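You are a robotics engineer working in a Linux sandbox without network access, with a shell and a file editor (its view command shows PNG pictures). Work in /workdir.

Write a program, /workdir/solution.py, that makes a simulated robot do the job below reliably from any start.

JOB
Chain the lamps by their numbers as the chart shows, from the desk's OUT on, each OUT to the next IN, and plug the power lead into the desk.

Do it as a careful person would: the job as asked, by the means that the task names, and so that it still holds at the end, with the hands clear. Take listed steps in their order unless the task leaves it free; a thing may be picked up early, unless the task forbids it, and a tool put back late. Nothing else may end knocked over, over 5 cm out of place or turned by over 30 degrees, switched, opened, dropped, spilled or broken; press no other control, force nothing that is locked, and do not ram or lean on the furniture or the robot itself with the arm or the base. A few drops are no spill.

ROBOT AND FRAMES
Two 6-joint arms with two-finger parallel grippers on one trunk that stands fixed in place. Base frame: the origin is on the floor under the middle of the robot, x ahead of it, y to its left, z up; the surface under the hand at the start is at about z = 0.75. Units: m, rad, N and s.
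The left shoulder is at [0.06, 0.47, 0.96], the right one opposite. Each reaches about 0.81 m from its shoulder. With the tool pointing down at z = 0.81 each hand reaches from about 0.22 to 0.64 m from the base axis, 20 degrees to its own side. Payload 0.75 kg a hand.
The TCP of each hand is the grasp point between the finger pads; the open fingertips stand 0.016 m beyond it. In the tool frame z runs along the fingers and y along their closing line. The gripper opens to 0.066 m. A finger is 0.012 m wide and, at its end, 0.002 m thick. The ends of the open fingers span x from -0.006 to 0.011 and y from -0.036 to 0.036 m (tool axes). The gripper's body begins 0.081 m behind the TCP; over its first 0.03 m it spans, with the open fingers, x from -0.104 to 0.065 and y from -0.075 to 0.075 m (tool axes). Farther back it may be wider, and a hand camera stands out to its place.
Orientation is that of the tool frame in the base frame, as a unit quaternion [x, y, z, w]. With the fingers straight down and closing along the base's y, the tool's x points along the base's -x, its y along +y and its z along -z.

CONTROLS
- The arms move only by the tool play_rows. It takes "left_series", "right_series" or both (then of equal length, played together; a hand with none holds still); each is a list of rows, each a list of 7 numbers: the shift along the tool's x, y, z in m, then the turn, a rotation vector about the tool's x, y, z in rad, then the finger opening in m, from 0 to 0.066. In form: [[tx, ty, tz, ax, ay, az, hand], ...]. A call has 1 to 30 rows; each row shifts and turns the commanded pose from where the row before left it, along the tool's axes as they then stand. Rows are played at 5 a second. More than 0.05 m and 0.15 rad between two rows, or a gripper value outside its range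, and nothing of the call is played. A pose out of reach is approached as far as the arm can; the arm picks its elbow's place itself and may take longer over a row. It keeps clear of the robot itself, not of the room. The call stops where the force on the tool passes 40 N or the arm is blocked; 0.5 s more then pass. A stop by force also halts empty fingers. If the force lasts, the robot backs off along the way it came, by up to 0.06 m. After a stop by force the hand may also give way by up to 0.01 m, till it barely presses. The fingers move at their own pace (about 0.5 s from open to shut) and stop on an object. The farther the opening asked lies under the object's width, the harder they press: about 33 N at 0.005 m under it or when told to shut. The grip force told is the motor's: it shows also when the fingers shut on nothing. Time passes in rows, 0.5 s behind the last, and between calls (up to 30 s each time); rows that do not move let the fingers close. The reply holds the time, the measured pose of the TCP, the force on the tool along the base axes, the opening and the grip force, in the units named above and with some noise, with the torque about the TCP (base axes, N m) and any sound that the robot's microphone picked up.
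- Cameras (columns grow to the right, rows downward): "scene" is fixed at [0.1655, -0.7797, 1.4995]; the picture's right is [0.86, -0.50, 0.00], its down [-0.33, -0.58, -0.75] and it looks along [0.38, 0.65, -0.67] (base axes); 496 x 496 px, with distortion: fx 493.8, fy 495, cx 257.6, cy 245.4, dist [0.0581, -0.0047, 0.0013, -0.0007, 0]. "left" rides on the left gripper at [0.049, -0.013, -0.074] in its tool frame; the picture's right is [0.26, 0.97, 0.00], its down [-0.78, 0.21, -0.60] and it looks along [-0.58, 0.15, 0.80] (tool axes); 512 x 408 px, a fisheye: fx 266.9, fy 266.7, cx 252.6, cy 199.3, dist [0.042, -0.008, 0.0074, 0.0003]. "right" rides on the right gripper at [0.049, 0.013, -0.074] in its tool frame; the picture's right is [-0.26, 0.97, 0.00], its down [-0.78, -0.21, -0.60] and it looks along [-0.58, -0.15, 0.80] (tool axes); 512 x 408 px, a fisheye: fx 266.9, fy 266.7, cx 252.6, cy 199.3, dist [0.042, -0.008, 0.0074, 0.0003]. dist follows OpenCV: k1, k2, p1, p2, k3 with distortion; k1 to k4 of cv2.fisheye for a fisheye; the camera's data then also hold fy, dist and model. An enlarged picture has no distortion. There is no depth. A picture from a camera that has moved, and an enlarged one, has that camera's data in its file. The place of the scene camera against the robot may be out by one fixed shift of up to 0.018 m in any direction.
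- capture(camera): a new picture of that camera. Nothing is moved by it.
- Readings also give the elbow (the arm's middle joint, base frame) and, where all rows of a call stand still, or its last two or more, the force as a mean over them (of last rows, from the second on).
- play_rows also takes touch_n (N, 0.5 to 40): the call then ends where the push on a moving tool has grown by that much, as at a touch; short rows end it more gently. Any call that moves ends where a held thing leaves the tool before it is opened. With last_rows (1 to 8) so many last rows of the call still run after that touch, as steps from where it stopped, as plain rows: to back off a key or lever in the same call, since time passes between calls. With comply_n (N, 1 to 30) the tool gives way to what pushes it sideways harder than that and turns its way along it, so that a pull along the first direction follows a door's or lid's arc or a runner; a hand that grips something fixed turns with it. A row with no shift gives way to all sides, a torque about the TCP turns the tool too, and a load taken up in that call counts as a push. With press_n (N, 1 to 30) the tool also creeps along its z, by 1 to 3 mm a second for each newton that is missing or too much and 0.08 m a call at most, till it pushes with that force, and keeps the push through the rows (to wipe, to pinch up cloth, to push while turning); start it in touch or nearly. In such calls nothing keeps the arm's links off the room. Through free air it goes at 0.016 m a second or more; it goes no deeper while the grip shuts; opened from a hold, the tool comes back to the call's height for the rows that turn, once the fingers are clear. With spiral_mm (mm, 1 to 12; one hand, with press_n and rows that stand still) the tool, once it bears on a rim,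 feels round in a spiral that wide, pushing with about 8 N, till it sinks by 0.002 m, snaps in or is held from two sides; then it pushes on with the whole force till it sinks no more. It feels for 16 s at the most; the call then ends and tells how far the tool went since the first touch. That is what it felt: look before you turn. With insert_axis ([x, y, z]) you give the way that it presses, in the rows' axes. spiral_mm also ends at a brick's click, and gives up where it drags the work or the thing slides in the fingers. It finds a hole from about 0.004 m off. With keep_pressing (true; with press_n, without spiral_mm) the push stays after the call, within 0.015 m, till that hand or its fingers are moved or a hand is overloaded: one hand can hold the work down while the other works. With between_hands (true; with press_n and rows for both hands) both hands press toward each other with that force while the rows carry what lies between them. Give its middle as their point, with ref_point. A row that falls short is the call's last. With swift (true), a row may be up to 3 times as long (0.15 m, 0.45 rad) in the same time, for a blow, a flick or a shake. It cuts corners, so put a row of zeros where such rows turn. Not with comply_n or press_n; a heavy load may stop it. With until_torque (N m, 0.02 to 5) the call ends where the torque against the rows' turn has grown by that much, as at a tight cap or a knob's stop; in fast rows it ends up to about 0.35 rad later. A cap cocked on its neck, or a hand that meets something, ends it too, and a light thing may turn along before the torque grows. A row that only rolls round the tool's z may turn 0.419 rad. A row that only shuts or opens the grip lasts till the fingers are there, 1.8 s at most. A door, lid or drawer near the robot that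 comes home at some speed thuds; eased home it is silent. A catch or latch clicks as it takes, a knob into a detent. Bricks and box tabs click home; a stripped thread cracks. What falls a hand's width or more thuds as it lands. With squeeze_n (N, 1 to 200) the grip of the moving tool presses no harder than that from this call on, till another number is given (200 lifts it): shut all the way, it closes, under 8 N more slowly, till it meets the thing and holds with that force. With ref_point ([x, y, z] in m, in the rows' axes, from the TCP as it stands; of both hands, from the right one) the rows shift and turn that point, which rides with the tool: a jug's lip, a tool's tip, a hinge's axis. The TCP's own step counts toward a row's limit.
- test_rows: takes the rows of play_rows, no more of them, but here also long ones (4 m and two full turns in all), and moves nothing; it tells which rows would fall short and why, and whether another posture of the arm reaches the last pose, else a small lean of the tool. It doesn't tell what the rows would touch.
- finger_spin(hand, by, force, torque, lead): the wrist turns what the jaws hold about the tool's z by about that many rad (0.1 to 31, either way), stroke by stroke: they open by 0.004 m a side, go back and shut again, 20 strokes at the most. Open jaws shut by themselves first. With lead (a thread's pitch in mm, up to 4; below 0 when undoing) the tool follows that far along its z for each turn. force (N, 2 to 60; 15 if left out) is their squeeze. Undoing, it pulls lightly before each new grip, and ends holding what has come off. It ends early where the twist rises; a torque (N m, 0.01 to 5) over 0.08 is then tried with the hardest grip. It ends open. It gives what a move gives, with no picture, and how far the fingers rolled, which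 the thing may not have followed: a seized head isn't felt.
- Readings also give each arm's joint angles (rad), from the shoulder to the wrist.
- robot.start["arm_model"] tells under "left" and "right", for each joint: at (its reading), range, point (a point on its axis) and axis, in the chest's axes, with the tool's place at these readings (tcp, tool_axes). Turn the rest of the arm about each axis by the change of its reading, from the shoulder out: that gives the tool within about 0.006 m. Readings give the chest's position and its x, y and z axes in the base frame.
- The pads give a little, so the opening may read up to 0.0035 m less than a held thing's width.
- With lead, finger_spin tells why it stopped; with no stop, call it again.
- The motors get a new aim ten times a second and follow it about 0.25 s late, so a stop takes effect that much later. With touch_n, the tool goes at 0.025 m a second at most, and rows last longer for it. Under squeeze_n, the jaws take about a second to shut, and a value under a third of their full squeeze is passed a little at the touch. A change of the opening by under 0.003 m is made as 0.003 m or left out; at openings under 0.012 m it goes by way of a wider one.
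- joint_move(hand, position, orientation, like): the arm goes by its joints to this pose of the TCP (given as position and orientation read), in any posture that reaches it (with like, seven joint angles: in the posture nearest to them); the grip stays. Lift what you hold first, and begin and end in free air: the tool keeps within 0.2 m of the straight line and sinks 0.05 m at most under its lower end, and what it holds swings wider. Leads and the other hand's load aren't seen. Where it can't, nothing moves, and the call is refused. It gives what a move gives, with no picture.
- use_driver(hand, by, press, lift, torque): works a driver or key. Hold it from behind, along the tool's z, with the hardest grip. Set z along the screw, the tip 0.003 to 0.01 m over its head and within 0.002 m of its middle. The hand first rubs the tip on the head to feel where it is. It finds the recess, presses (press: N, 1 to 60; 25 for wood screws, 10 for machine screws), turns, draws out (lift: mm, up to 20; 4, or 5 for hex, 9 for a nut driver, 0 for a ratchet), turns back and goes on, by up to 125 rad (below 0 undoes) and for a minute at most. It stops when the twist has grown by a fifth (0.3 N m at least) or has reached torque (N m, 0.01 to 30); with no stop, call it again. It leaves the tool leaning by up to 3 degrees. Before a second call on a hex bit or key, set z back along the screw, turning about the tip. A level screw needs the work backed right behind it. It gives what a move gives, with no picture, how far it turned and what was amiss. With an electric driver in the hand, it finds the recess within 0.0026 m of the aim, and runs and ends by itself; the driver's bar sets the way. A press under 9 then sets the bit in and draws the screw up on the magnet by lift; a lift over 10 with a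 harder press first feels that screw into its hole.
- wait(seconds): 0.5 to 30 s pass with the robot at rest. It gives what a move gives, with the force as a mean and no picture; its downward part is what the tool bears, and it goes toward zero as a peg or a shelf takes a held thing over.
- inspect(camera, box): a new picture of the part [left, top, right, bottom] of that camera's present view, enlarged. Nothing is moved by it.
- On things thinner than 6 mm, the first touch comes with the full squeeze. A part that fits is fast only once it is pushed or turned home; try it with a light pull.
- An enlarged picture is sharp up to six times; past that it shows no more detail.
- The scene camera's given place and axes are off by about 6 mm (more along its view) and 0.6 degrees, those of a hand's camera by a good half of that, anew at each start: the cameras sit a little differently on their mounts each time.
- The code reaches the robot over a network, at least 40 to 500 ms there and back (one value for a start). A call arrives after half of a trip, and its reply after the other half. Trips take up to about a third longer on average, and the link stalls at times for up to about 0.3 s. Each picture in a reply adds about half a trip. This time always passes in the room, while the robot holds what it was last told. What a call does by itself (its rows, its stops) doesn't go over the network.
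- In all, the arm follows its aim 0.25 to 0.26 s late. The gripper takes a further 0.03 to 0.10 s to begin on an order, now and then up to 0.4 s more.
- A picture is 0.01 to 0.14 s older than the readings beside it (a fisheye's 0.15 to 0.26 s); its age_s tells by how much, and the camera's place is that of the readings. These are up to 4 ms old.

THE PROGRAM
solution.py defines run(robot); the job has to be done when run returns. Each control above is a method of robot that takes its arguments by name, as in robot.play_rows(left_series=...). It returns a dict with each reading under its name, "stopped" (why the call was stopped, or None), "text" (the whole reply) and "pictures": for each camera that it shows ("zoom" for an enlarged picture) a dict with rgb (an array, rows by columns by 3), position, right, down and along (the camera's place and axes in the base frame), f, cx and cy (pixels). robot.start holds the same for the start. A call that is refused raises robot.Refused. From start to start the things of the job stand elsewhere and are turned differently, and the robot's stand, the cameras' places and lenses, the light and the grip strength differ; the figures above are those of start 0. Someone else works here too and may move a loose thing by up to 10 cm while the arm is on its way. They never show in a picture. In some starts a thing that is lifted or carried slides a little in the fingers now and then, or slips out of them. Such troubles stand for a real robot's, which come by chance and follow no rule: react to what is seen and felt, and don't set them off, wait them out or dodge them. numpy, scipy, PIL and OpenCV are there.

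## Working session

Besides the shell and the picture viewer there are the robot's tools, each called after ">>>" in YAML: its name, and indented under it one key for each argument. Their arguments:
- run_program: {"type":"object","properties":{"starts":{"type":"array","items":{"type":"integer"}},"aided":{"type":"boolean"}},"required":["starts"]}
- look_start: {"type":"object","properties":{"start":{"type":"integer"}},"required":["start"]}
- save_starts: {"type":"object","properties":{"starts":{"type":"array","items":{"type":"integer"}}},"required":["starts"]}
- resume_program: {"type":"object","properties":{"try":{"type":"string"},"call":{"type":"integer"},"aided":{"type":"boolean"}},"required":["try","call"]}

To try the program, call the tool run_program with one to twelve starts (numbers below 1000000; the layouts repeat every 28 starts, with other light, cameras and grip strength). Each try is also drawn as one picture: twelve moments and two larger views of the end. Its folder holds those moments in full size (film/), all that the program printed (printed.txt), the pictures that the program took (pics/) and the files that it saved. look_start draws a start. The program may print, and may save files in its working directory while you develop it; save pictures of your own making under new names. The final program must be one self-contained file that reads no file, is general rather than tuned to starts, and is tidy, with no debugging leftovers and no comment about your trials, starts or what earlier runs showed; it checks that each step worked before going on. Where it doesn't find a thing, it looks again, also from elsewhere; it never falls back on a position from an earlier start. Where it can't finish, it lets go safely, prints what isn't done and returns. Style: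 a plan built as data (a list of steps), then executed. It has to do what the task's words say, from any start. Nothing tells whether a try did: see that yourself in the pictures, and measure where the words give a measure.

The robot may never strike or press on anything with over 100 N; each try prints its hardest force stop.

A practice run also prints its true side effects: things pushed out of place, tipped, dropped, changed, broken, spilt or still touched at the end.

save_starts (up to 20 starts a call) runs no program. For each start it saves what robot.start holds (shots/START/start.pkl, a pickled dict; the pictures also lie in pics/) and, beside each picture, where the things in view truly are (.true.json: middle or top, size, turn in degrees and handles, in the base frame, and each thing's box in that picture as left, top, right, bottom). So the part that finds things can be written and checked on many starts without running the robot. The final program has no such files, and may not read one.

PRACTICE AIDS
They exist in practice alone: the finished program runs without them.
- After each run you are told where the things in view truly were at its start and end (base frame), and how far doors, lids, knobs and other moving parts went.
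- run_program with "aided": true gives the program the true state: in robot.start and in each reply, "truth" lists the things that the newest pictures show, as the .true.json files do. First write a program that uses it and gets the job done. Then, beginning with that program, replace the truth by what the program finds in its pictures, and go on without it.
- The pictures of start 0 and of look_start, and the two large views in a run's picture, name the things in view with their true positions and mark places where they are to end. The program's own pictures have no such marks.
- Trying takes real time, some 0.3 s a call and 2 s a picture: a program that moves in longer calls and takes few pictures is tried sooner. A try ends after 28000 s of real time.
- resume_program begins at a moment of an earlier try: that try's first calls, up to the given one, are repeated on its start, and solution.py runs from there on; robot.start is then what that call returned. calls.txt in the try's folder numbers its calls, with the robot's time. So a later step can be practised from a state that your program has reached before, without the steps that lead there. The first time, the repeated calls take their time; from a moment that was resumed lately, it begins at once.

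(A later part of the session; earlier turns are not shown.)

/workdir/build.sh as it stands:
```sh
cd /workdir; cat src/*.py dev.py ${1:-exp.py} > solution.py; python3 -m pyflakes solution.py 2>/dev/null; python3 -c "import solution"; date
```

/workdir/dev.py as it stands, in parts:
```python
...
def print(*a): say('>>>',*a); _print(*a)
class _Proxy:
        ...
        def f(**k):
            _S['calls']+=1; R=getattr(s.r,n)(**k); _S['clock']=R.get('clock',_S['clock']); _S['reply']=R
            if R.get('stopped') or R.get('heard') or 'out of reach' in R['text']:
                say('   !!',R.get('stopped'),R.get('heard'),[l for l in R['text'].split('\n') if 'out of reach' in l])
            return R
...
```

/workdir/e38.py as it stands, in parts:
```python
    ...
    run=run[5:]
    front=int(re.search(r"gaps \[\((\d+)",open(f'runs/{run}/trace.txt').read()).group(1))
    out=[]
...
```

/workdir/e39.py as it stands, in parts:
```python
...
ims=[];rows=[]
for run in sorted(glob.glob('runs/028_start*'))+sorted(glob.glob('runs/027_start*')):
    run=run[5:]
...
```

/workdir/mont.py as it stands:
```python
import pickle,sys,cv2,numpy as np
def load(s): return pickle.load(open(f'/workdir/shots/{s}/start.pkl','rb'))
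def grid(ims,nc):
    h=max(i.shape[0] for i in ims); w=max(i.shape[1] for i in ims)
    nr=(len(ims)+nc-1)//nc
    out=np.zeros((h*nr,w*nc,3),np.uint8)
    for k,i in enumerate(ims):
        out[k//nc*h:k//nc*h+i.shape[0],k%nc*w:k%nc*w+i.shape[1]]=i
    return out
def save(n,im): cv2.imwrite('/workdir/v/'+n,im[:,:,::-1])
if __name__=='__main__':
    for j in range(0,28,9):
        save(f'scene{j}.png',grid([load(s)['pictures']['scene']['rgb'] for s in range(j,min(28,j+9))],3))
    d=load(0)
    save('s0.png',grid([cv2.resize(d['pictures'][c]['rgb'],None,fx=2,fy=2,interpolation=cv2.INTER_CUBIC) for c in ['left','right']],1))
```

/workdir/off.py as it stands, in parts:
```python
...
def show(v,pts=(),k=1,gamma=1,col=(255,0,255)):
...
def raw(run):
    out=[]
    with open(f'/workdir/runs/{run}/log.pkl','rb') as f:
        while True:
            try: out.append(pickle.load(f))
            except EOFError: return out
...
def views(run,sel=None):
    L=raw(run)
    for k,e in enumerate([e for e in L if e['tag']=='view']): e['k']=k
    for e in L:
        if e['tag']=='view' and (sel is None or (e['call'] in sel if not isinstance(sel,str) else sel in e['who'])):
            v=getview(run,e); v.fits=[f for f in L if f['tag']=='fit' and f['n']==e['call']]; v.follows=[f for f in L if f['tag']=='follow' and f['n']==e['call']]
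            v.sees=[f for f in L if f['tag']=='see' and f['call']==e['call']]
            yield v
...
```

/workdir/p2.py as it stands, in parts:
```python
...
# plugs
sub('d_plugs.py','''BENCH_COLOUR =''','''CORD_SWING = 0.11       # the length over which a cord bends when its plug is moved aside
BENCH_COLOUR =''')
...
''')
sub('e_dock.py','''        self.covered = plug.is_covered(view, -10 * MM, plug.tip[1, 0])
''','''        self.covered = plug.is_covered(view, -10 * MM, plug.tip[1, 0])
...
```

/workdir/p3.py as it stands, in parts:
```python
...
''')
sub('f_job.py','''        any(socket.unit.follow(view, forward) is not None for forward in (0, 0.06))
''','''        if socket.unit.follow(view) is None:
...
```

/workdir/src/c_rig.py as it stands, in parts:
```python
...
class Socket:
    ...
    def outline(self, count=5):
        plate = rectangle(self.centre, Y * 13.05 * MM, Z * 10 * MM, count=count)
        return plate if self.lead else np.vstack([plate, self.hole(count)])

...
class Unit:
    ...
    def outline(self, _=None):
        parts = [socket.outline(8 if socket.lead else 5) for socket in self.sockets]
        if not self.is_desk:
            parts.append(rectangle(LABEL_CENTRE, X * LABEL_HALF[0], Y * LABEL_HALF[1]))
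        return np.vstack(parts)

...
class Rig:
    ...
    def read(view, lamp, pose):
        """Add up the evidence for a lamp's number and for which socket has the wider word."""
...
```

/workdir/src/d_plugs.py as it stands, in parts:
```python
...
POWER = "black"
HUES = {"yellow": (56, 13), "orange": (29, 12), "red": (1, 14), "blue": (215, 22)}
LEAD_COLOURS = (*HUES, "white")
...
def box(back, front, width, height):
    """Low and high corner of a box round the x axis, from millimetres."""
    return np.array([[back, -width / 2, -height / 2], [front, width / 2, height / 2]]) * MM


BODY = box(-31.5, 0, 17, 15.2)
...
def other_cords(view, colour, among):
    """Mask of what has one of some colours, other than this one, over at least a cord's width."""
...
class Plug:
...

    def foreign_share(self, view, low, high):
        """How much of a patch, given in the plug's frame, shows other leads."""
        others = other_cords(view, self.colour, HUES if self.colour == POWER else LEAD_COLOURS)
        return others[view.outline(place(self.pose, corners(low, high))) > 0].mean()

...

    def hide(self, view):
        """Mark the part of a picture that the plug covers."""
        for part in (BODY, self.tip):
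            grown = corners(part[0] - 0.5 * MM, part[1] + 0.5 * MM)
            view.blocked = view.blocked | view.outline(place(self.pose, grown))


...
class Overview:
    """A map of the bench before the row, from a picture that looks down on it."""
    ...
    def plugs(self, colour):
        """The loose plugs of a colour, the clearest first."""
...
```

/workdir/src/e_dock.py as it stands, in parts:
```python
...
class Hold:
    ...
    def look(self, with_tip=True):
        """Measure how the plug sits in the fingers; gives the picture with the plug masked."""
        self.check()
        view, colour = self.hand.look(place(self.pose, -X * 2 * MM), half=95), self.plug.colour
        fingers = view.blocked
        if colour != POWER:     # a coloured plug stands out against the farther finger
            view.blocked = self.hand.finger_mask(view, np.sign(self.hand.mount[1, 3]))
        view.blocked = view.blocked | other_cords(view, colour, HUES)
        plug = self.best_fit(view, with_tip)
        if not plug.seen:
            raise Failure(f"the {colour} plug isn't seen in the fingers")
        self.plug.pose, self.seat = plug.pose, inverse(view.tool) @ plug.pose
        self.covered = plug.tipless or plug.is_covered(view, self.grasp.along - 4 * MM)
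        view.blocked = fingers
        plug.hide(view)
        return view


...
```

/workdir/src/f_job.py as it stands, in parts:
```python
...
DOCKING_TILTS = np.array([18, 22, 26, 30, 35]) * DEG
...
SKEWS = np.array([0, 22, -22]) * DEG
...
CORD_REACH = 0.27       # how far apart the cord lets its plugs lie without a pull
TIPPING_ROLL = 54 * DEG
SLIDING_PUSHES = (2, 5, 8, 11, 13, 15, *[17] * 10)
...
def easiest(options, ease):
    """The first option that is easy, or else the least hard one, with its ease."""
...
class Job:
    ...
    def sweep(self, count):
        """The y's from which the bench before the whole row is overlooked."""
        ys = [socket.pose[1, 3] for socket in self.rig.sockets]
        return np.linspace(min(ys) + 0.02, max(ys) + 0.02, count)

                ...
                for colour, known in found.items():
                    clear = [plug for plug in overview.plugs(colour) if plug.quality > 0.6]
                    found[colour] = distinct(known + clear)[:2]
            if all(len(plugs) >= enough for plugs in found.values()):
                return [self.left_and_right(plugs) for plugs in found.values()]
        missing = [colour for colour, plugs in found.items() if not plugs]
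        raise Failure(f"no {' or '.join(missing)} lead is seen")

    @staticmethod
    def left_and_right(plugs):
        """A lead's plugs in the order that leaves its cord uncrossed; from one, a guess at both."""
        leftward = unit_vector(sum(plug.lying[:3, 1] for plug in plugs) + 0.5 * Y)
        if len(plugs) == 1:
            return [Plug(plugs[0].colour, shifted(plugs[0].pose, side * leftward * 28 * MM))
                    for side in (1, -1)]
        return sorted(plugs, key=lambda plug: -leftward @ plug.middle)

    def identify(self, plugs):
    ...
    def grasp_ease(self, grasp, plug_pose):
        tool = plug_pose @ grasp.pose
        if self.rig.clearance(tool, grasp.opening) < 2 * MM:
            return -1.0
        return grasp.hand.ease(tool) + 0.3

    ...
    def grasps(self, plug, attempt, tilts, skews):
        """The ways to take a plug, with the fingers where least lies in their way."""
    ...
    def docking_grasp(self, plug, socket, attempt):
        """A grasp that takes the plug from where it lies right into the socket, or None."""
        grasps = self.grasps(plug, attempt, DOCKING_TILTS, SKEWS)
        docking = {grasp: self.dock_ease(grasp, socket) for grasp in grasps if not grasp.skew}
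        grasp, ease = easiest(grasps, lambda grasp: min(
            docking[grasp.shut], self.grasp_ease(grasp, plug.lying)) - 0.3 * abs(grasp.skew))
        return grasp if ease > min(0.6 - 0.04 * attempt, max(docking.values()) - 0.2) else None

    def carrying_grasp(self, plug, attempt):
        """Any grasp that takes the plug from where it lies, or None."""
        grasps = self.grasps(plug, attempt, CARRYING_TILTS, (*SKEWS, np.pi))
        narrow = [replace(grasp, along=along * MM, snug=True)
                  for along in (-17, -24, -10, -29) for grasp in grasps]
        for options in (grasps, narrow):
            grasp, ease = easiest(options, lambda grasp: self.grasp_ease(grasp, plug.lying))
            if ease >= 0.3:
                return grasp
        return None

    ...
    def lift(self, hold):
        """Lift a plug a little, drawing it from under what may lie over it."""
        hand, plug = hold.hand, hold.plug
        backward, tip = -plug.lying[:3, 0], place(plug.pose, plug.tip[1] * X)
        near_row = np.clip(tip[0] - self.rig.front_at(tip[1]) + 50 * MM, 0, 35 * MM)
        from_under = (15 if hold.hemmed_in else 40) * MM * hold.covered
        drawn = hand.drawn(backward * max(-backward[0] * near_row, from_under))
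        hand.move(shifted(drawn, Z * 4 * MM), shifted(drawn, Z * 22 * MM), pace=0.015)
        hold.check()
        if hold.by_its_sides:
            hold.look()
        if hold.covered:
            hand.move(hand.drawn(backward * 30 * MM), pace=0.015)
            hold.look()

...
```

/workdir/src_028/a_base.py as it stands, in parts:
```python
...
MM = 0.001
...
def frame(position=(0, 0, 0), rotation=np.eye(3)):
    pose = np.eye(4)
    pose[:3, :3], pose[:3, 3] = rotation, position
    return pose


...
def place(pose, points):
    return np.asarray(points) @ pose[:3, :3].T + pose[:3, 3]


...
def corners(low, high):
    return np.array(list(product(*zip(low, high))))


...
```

View /workdir/v/a.png

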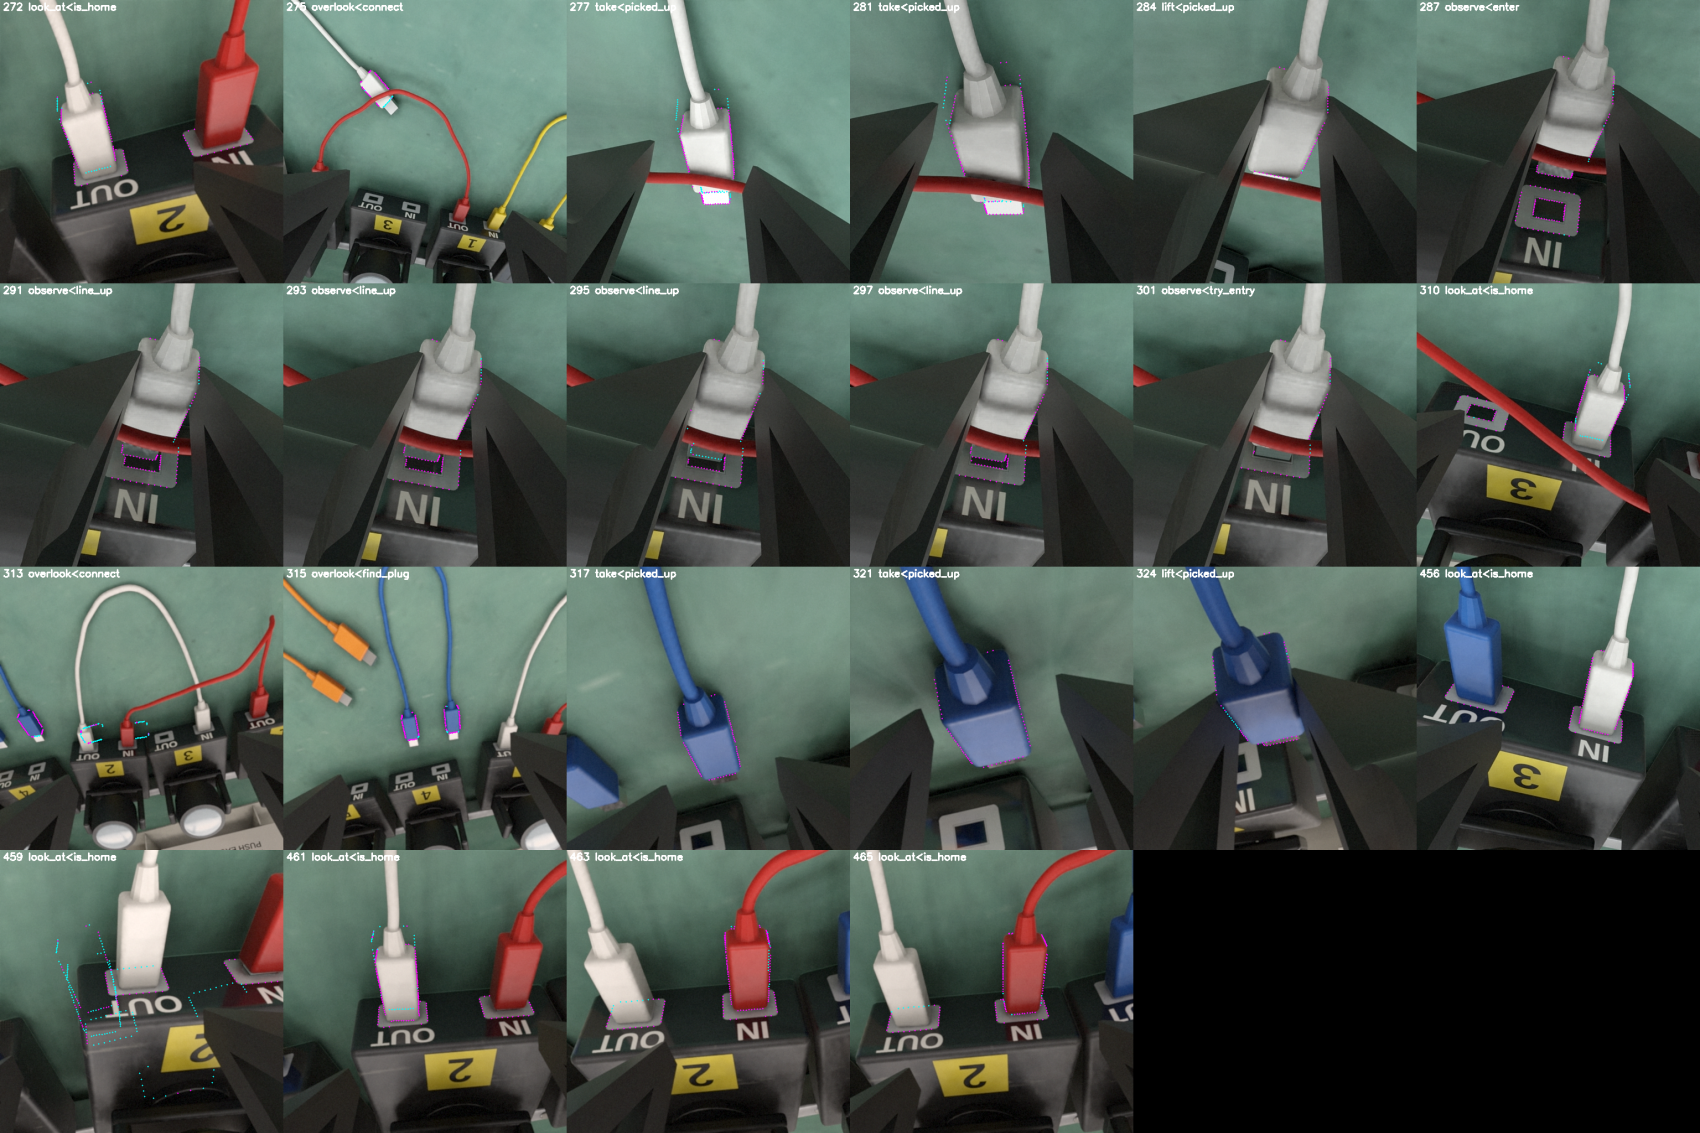

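```bash
cd /workdir && cat > e41.py <<'EOF'
from off import *
ims=[];n=0
for run in sorted(glob.glob('runs/029_start*'))+sorted(glob.glob('runs/028_start*'))+sorted(glob.glob('runs/027_start*')):
    run=run[5:]
    L=raw(run); fol=[e for e in L if e['tag']=='follow']
    for v in list(views(run,'lift<'))+list(views(run,'observe<enter')):
        colour=[f for f in fol if f['call']<v.n][-1]['colour']
        F=[f for f in v.fits if abs(np.linalg.norm(f['pose'][:3,3]-v.tool[:3,3]))<0.035]
        if not F: continue
        F=F[:-1] if v.sees and len(F)>1 and np.linalg.norm(F[-1]['pose'][:3,3]-F[0]['pose'][:3,3])>.02 else F
        p=Plug(colour,F[-1]['pose']); n+=1
        others=other_cords(v,colour,HUES)
        lo,hi=p.tip
        zone=v.outline(place(p.pose,corners((0,lo[1]+MM,hi[2]),(hi[0]-MM,hi[1]-MM,hi[2]))))>0
        body=v.outline(place(p.pose,corners(BODY[0]+.5*MM,BODY[1]-.5*MM)))>0
        s=others[zone].mean(); z=zone&~body; s2=others[z].mean() if z.any() else -1
        if s>0.01:
            im=show(v,[place(p.pose,corners(lo,hi))],gamma=.75); im=cv2.resize(im,(280,280)); cv2.putText(im,'%s %d %.2f %.2f'%(run[1:3]+'/'+run[9:],v.n,s,s2),(2,14),0,.5,(255,255,255),2); ims.append((s,im))
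print(n,len(ims))
ims.sort(key=lambda e:-e[0])
save('a.png',grid([i for _,i in ims[:30]],6))
EOF
python3 e41.py
```

```text
889 5
```

View /workdir/v/a.png

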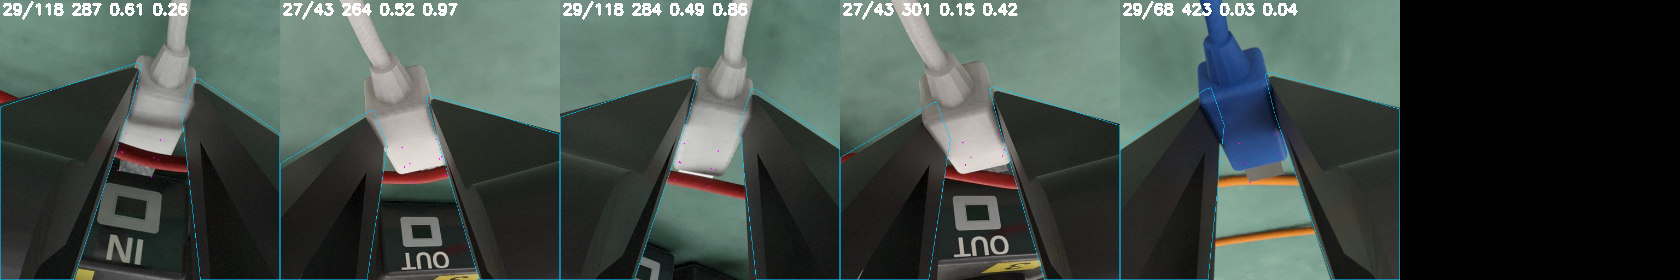

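```bash
cd /workdir && cat > e42.py <<'EOF'
from off import *
import re
ims=[];n=0
for run in sorted(glob.glob('runs/029_start*'))+sorted(glob.glob('runs/028_start*'))+sorted(glob.glob('runs/027_start*')):
    run=run[5:]
    front=int(re.search(r"gaps \[\((\d+)",open(f'runs/{run}/trace.txt').read()).group(1))
    O=list(views(run,'overlook')); T=list(views(run,'take<'))
    for v in T[0::2]:
        if not v.follows: continue
        f=v.follows[-1]; t=Plug(f['colour'],f['pose'])
        for o in [o for o in O if o.n<v.n][::-1][:3]:
            ps=[p for p in Overview(o,front*MM).plugs(t.colour) if np.linalg.norm(p.middle-t.middle)<0.015]
            if ps: break
        if not ps: continue
        p=ps[0]; n+=1
        s=[p.foreign_share(o,(-10*MM,side*10*MM,4*MM),(11*MM,side*16*MM,4*MM)) for side in (1,-1)]
        if min(s)>0.02:
            im=cv2.resize(show(v,gamma=.75),(240,240)); cv2.putText(im,'%s %d %.2f %.2f'%(run[1:3]+'/'+run[9:],v.n,*s),(2,14),0,.5,(255,255,255),2); ims.append((min(s),im))
print(n,len(ims))
ims.sort(key=lambda e:-e[0])
save('a.png',grid([i for _,i in ims[:42]],7))
EOF
python3 e42.py
```

```text
459 11<string>:1084: RuntimeWarning: Mean of empty slice.
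numpy/_core/_methods.py:144: RuntimeWarning: invalid value encountered in scalar divide
  ret = ret.dtype.type(ret / rcount)
```

View /workdir/v/a.png

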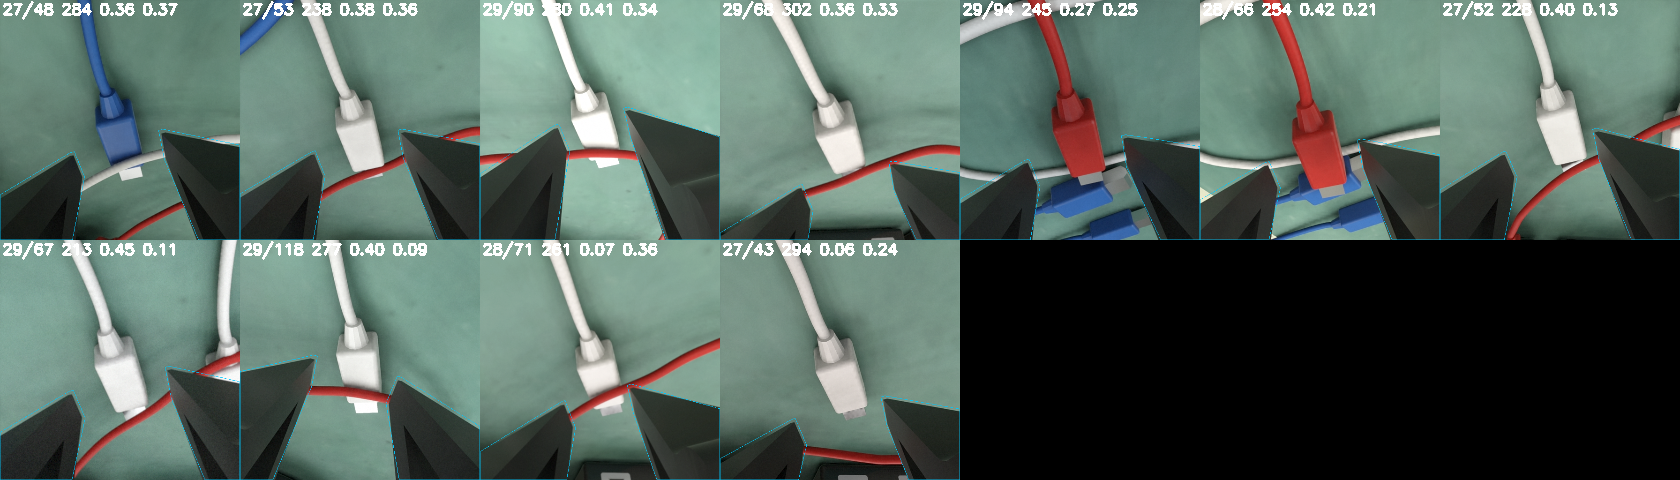

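```bash
cd /workdir && cp -r src src_029 && cat > p4.py <<'EOF'
def sub(f,a,b):
    s=open('src/'+f).read(); assert s.count(a)==1,(f,a,s.count(a)); open('src/'+f,'w').write(s.replace(a,b))
s=open('src/d_plugs.py').read()
a=s.index('    def foreign_share('); b=s.index('    def hide(')
open('src/d_plugs.py','w').write(s[:a]+'''    def foreign_share(self, view, patch, height, among=LEAD_COLOURS):
        """How much of a level patch, given in the plug's frame, shows other leads."""
        others = other_cords(view, self.colour, set(among) - {self.colour == POWER and "white"})
        inside = view.outline(place(self.pose, corners(*patch) + Z * height))
        return (others * inside).sum() / max(inside.sum(), 1)

    def is_covered(self, view, rear, front=-MM):
        """Whether another lead's cord lies over the plug, between two places along it."""
        return self.foreign_share(view, box(rear / MM, front / MM, 13, 0), BODY[1, 2]) > 0.12

    def tip_is_covered(self, view):
        """Whether a cord lies on the tip; a white one looks like the tip, but hides its edges."""
        return self.tipless or self.foreign_share(view, box(0, 10, 10, 0), 4 * MM, HUES) > 0.12

    def is_hemmed_in(self, view):
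        """Whether another lead's cord passes close behind the plug."""
        return self.foreign_share(view, box(-58, -22, 28, 0), 0) > 0.05

    def is_crossed(self, among):
        """Whether the map shows the cord of one of some leads on both sides of the plug's front."""
        flanks = [box(-10, 11, 6, 0) + Y * side * 13 * MM for side in (1, -1)]
        return all(self.foreign_share(self.overview.view, flank, 4 * MM, among) > 0.05
                   for flank in flanks)

'''+s[b:])
sub('d_plugs.py','''        others = other_cords(view, self.colour, set(among) - {self.colour == POWER and "white"})
''','''        among = HUES if self.colour == POWER else among     # the black plug's gloss looks white
        others = other_cords(view, self.colour, among)
''')
sub('e_dock.py','''        self.covered = plug.tipless or plug.is_covered(view, self.grasp.along - 4 * MM)
''','''        self.covered = plug.tip_is_covered(view) or plug.is_covered(view, self.grasp.along - 4 * MM)
''')
sub('f_job.py','''TIPPING_ROLL =''','''DRAW_BACK = 40 * MM     # takes a plug from under a cord
TIPPING_ROLL =''')
sub('f_job.py','''        from_under = (15 if hold.hemmed_in else 40) * MM * hold.covered
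''','''        from_under = (15 * MM if hold.hemmed_in else DRAW_BACK) * hold.covered
''')
sub('f_job.py','''    @staticmethod
    def dock_ease(''','''    def taking_ease(self, plug):
        """Tells of a grasp how well it takes a plug, and draws it from under a plugged cord."""
        plugged = {socket.lead for socket in self.rig.sockets} & set(LEAD_COLOURS)
        drawn = [plug.lying @ frame(-X * DRAW_BACK)] if plug.is_crossed(plugged) else []
        return lambda grasp: min([self.grasp_ease(grasp, plug.lying)]
                                 + [max(self.grasp_ease(grasp, pose), 0.3) for pose in drawn])

    @staticmethod
    def dock_ease(''')
sub('f_job.py','''        grasps = self.grasps(plug, attempt, DOCKING_TILTS, SKEWS)
''','''        grasps, taking = self.grasps(plug, attempt, DOCKING_TILTS, SKEWS), self.taking_ease(plug)
''')
sub('f_job.py','''        grasp, ease = easiest(grasps, lambda grasp: min(
            docking[grasp.shut], self.grasp_ease(grasp, plug.lying)) - 0.3 * abs(grasp.skew))
''','''        grasp, ease = easiest(
            grasps, lambda grasp: min(docking[grasp.shut], taking(grasp)) - 0.3 * abs(grasp.skew))
''')
sub('f_job.py','''            grasp, ease = easiest(options, lambda grasp: self.grasp_ease(grasp, plug.lying))
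''','''            grasp, ease = easiest(options, self.taking_ease(plug))
''')
EOF
python3 p4.py && awk 'length>100{print FILENAME": "FNR}' src/*.py; git -C /workdir status 2>/dev/null | head -1; sed -n '/def foreign_share/,/def hide/p' src/d_plugs.py; sh tr.sh 029_start68; python3 vw.py 29/68:400-440 -c6 -n
```

```text
    def foreign_share(self, view, patch, height, among=LEAD_COLOURS):
        """How much of a level patch, given in the plug's frame, shows other leads."""
        among = HUES if self.colour == POWER else among     # the black plug's gloss looks white
        others = other_cords(view, self.colour, among)
        inside = view.outline(place(self.pose, corners(*patch) + Z * height))
        return (others * inside).sum() / max(inside.sum(), 1)

    def is_covered(self, view, rear, front=-MM):
        """Whether another lead's cord lies over the plug, between two places along it."""
        return self.foreign_share(view, box(rear / MM, front / MM, 13, 0), BODY[1, 2]) > 0.12

    def tip_is_covered(self, view):
        """Whether a cord lies on the tip; a white one looks like the tip, but hides its edges."""
        return self.tipless or self.foreign_share(view, box(0, 10, 10, 0), 4 * MM, HUES) > 0.12

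    def is_hemmed_in(self, view):
        """Whether another lead's cord passes close behind the plug."""
        return self.foreign_share(view, box(-58, -22, 28, 0), 0) > 0.05

    def is_crossed(self, among):
        """Whether the map shows the cord of one of some leads on both sides of the plug's front."""
        flanks = [box(-10, 11, 6, 0) + Y * side * 13 * MM for side in (1, -1)]
        return all(self.foreign_share(self.overview.view, flank, 4 * MM, among) > 0.05
                   for flank in flanks)

    def hide(self, view):
== 029_start68
 71 104 SLID 553.4 241.2 750.0 | 0.0 0.0 -0.3 True
 82 120 pick left tilt 18 skew 0 along -17 CROSSED yel(451,214,-19,1.00) gap 16.0
 116 164 pick left tilt 18 skew 0 along -17 yel(476,137,-26,1.00) gap 16.0
 154 216 IN THE WAY lamp 1's OUT whi(479,-138,16,0.85) of lamp 2's OUT by 19
 163 229 pick right tilt 18 skew 0 along -17 whi(479,-139,16,0.89) gap 16.0
 169 238 put down 480.2 -172.6 h1.0
 181 257 pick left tilt 30 skew 0 along -17 SNUG CROSSED red(390,115,-23,1.00) gap 16.0
 212 302 STAGING red(421,-10,-58,0.99) for [ 549.3 -130.6]
 221 316 pick left tilt 18 skew 0 along -17 CROSSED red(402,25,-58,1.00) gap 16.0
 227 327 put down 374.6 -73.0 h-83.5
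 239 347 pick right tilt 18 skew 0 along -17 red(374,-72,-84,1.00) gap 16.0
 274 397 pick right tilt 18 skew 0 along -17 whi(479,-173,3,0.99) gap 16.0
 309 442 slid search, q was 0.00 -1.6 0.0 1.8 | -0.0 -6.0 0.0
 309 442 pick right tilt 35 skew 0 along -17 CROSSED whi(401,-98,30,0.92) gap 16.0
 369 525 pick right tilt 35 skew 0 along -17 SNUG HEMMED blu(420,-178,-83,0.92) gap 16.0
 370 528 !! stopped in row 5 (right hand): the held thing left the tool; the commanded pose is now the measured one None []
 370 528 >>> lamp 3's OUT: the right arm didn't arrive (stopped in row 5 (right hand): the held thing left the tool; the commanded pose is now the measured one)
 377 537 FIND UNIT 552.1 -29.9 750.0 | 0.0 0.0 -0.4 backed True doubted False
 390 557 pick right tilt 35 skew 0 along -17 blu(444,-184,-67,0.88) gap 16.0
 423 604 pick right tilt 18 skew 0 along -17 CROSSED blu(375,-215,-82,0.96) gap 16.0
 456 648 pick right tilt 18 skew 0 along -17 ora(475,-285,-5,1.00) gap 16.0
 494 692 SLID 551.1 -430.3 750.0 | 0.0 0.0 -0.1 True
 505 708 pick right tilt 18 skew 0 along -17 ora(488,-360,-10,1.00) gap 16.0
 563 783 pick left tilt 18 skew 0 along -17 bla(490,291,-8,0.96) gap 16.0
9
```

View /workdir/v/a.png

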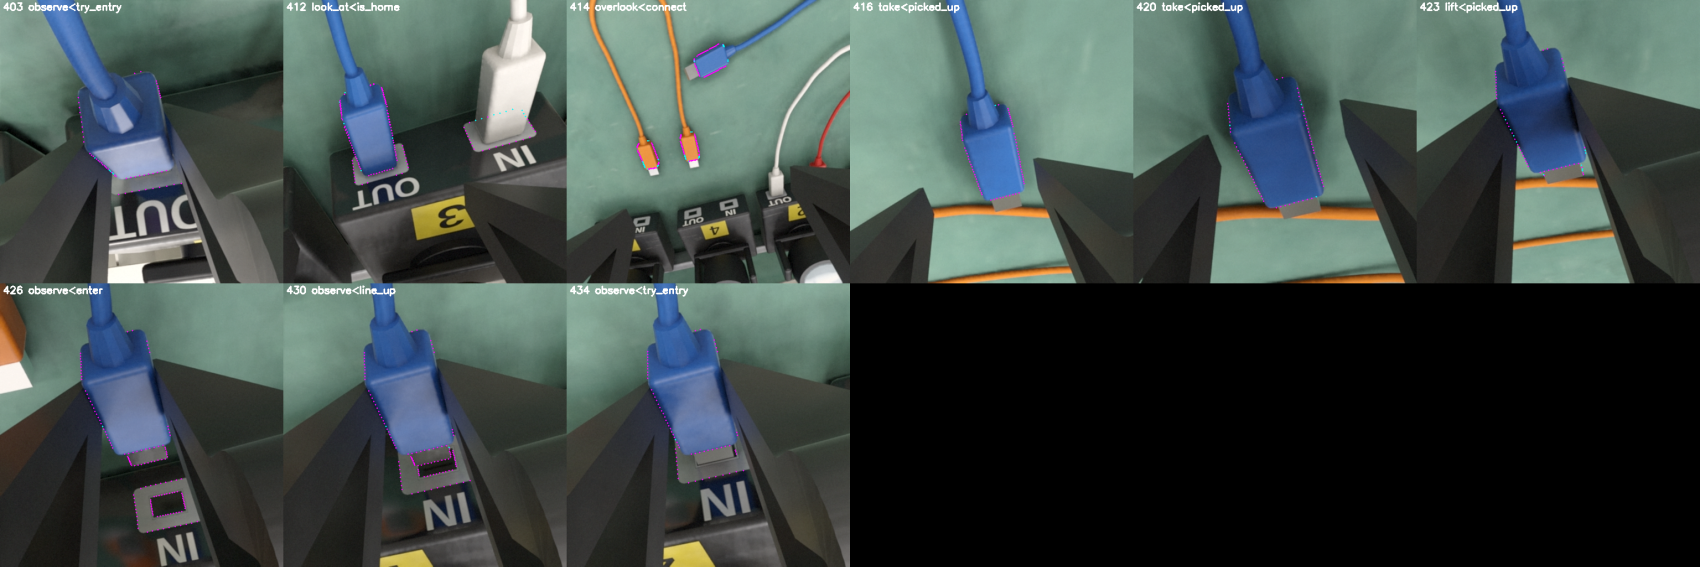

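```bash
cd /workdir && ls && sh build.sh && python3 -c "import ast;ast.parse(open('solution.py').read())" && wc -l src/*.py solution.py && diff -r src src_029
```

```text
ba.py
ba2.py
ba3.py
ba_init.pkl
ba_out.pkl
bm.pkl
bm.py
bm_prep.py
build.sh
cal.py
dev.py
e1.py
e10.py
e11.py
e12.py
e13.py
e14.py
e15.py
e16.py
e17.py
e18.py
e19.py
e2.py
e20.py
e21.py
e22.py
e23.py
e24.py
e25.py
e26.py
e27.py
e28.py
e29.py
e3.py
e30.py
e31.py
e32.py
e33.py
e34.py
e35.py
e36.py
e37.py
e38.py
e39.py
e4.py
e40.py
e41.py
e42.py
e5.py
e6.py
e7.py
e8.py
e9.py
exp.py
exp2.py
exp3.py
exp4.py
exp_ins.py
f1.py
f2.py
k1.py
k2.py
k3.py
k4.py
k5.py
kin.py
lib0.py
m1.py
m2.py
mont.py
off.py
p1.py
p2.py
p3.py
p4.py
pics
pu.py
runs
s1.py
shots
solution.py
src
src_017
src_018
src_019
src_020
src_022
src_023
src_026
src_027
src_028
src_029
start0
t1.py
t10.py
t11.py
t12.py
t2.py
t3.py
t4.py
t5.py
t6.py
t7.py
t8.py
t9.py
tb.py
tr.sh
tr2.sh
v
vw.py
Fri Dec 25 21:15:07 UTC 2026
   266 src/a_base.py
   271 src/b_hand.py
   323 src/c_rig.py
   344 src/d_plugs.py
   209 src/e_dock.py
   616 src/f_job.py
  2143 solution.py
  4172 total
diff -r src/d_plugs.py src_029/d_plugs.py
221,226c221,224
<     def foreign_share(self, view, patch, height, among=LEAD_COLOURS):
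<         """How much of a level patch, given in the plug's frame, shows other leads."""
<         among = HUES if self.colour == POWER else among     # the black plug's gloss looks white
<         others = other_cords(view, self.colour, among)
<         inside = view.outline(place(self.pose, corners(*patch) + Z * height))
<         return (others * inside).sum() / max(inside.sum(), 1)
---
>     def foreign_share(self, view, low, high):
>         """How much of a patch, given in the plug's frame, shows other leads."""
>         others = other_cords(view, self.colour, HUES if self.colour == POWER else LEAD_COLOURS)
>         return others[view.outline(place(self.pose, corners(low, high))) > 0].mean()
230,234c228,229
<         return self.foreign_share(view, box(rear / MM, front / MM, 13, 0), BODY[1, 2]) > 0.12
< 
<     def tip_is_covered(self, view):
<         """Whether a cord lies on the tip; a white one looks like the tip, but hides its edges."""
<         return self.tipless or self.foreign_share(view, box(0, 10, 10, 0), 4 * MM, HUES) > 0.12
---
>         top = BODY[1, 2]
>         return self.foreign_share(view, (rear, -6.5 * MM, top), (front, 6.5 * MM, top)) > 0.12
238,244c233
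<         return self.foreign_share(view, box(-58, -22, 28, 0), 0) > 0.05
< 
<     def is_crossed(self, among):
<         """Whether the map shows the cord of one of some leads on both sides of the plug's front."""
<         flanks = [box(-10, 11, 6, 0) + Y * side * 13 * MM for side in (1, -1)]
<         return all(self.foreign_share(self.overview.view, flank, 4 * MM, among) > 0.05
<                    for flank in flanks)
---
>         return self.foreign_share(view, *box(-58, -22, 28, 0)) > 0.05
diff -r src/e_dock.py src_029/e_dock.py
121c121
<         self.covered = plug.tip_is_covered(view) or plug.is_covered(view, self.grasp.along - 4 * MM)
---
>         self.covered = plug.tipless or plug.is_covered(view, self.grasp.along - 4 * MM)
diff -r src/f_job.py src_029/f_job.py
11d10
< DRAW_BACK = 40 * MM     # takes a plug from under a cord
258,264d256
<     def taking_ease(self, plug):
<         """Tells of a grasp how well it takes a plug, and draws it from under a plugged cord."""
<         plugged = {socket.lead for socket in self.rig.sockets} & set(LEAD_COLOURS)
<         drawn = [plug.lying @ frame(-X * DRAW_BACK)] if plug.is_crossed(plugged) else []
<         return lambda grasp: min([self.grasp_ease(grasp, plug.lying)]
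<                                  + [max(self.grasp_ease(grasp, pose), 0.3) for pose in drawn])
< 
292c284
<         grasps, taking = self.grasps(plug, attempt, DOCKING_TILTS, SKEWS), self.taking_ease(plug)
---
>         grasps = self.grasps(plug, attempt, DOCKING_TILTS, SKEWS)
294,295c286,287
<         grasp, ease = easiest(
<             grasps, lambda grasp: min(docking[grasp.shut], taking(grasp)) - 0.3 * abs(grasp.skew))
---
>         grasp, ease = easiest(grasps, lambda grasp: min(
>             docking[grasp.shut], self.grasp_ease(grasp, plug.lying)) - 0.3 * abs(grasp.skew))
304c296
<             grasp, ease = easiest(options, self.taking_ease(plug))
---
>             grasp, ease = easiest(options, lambda grasp: self.grasp_ease(grasp, plug.lying))
362c354
<         from_under = (15 * MM if hold.hemmed_in else DRAW_BACK) * hold.covered
---
>         from_under = (15 if hold.hemmed_in else 40) * MM * hold.covered
```

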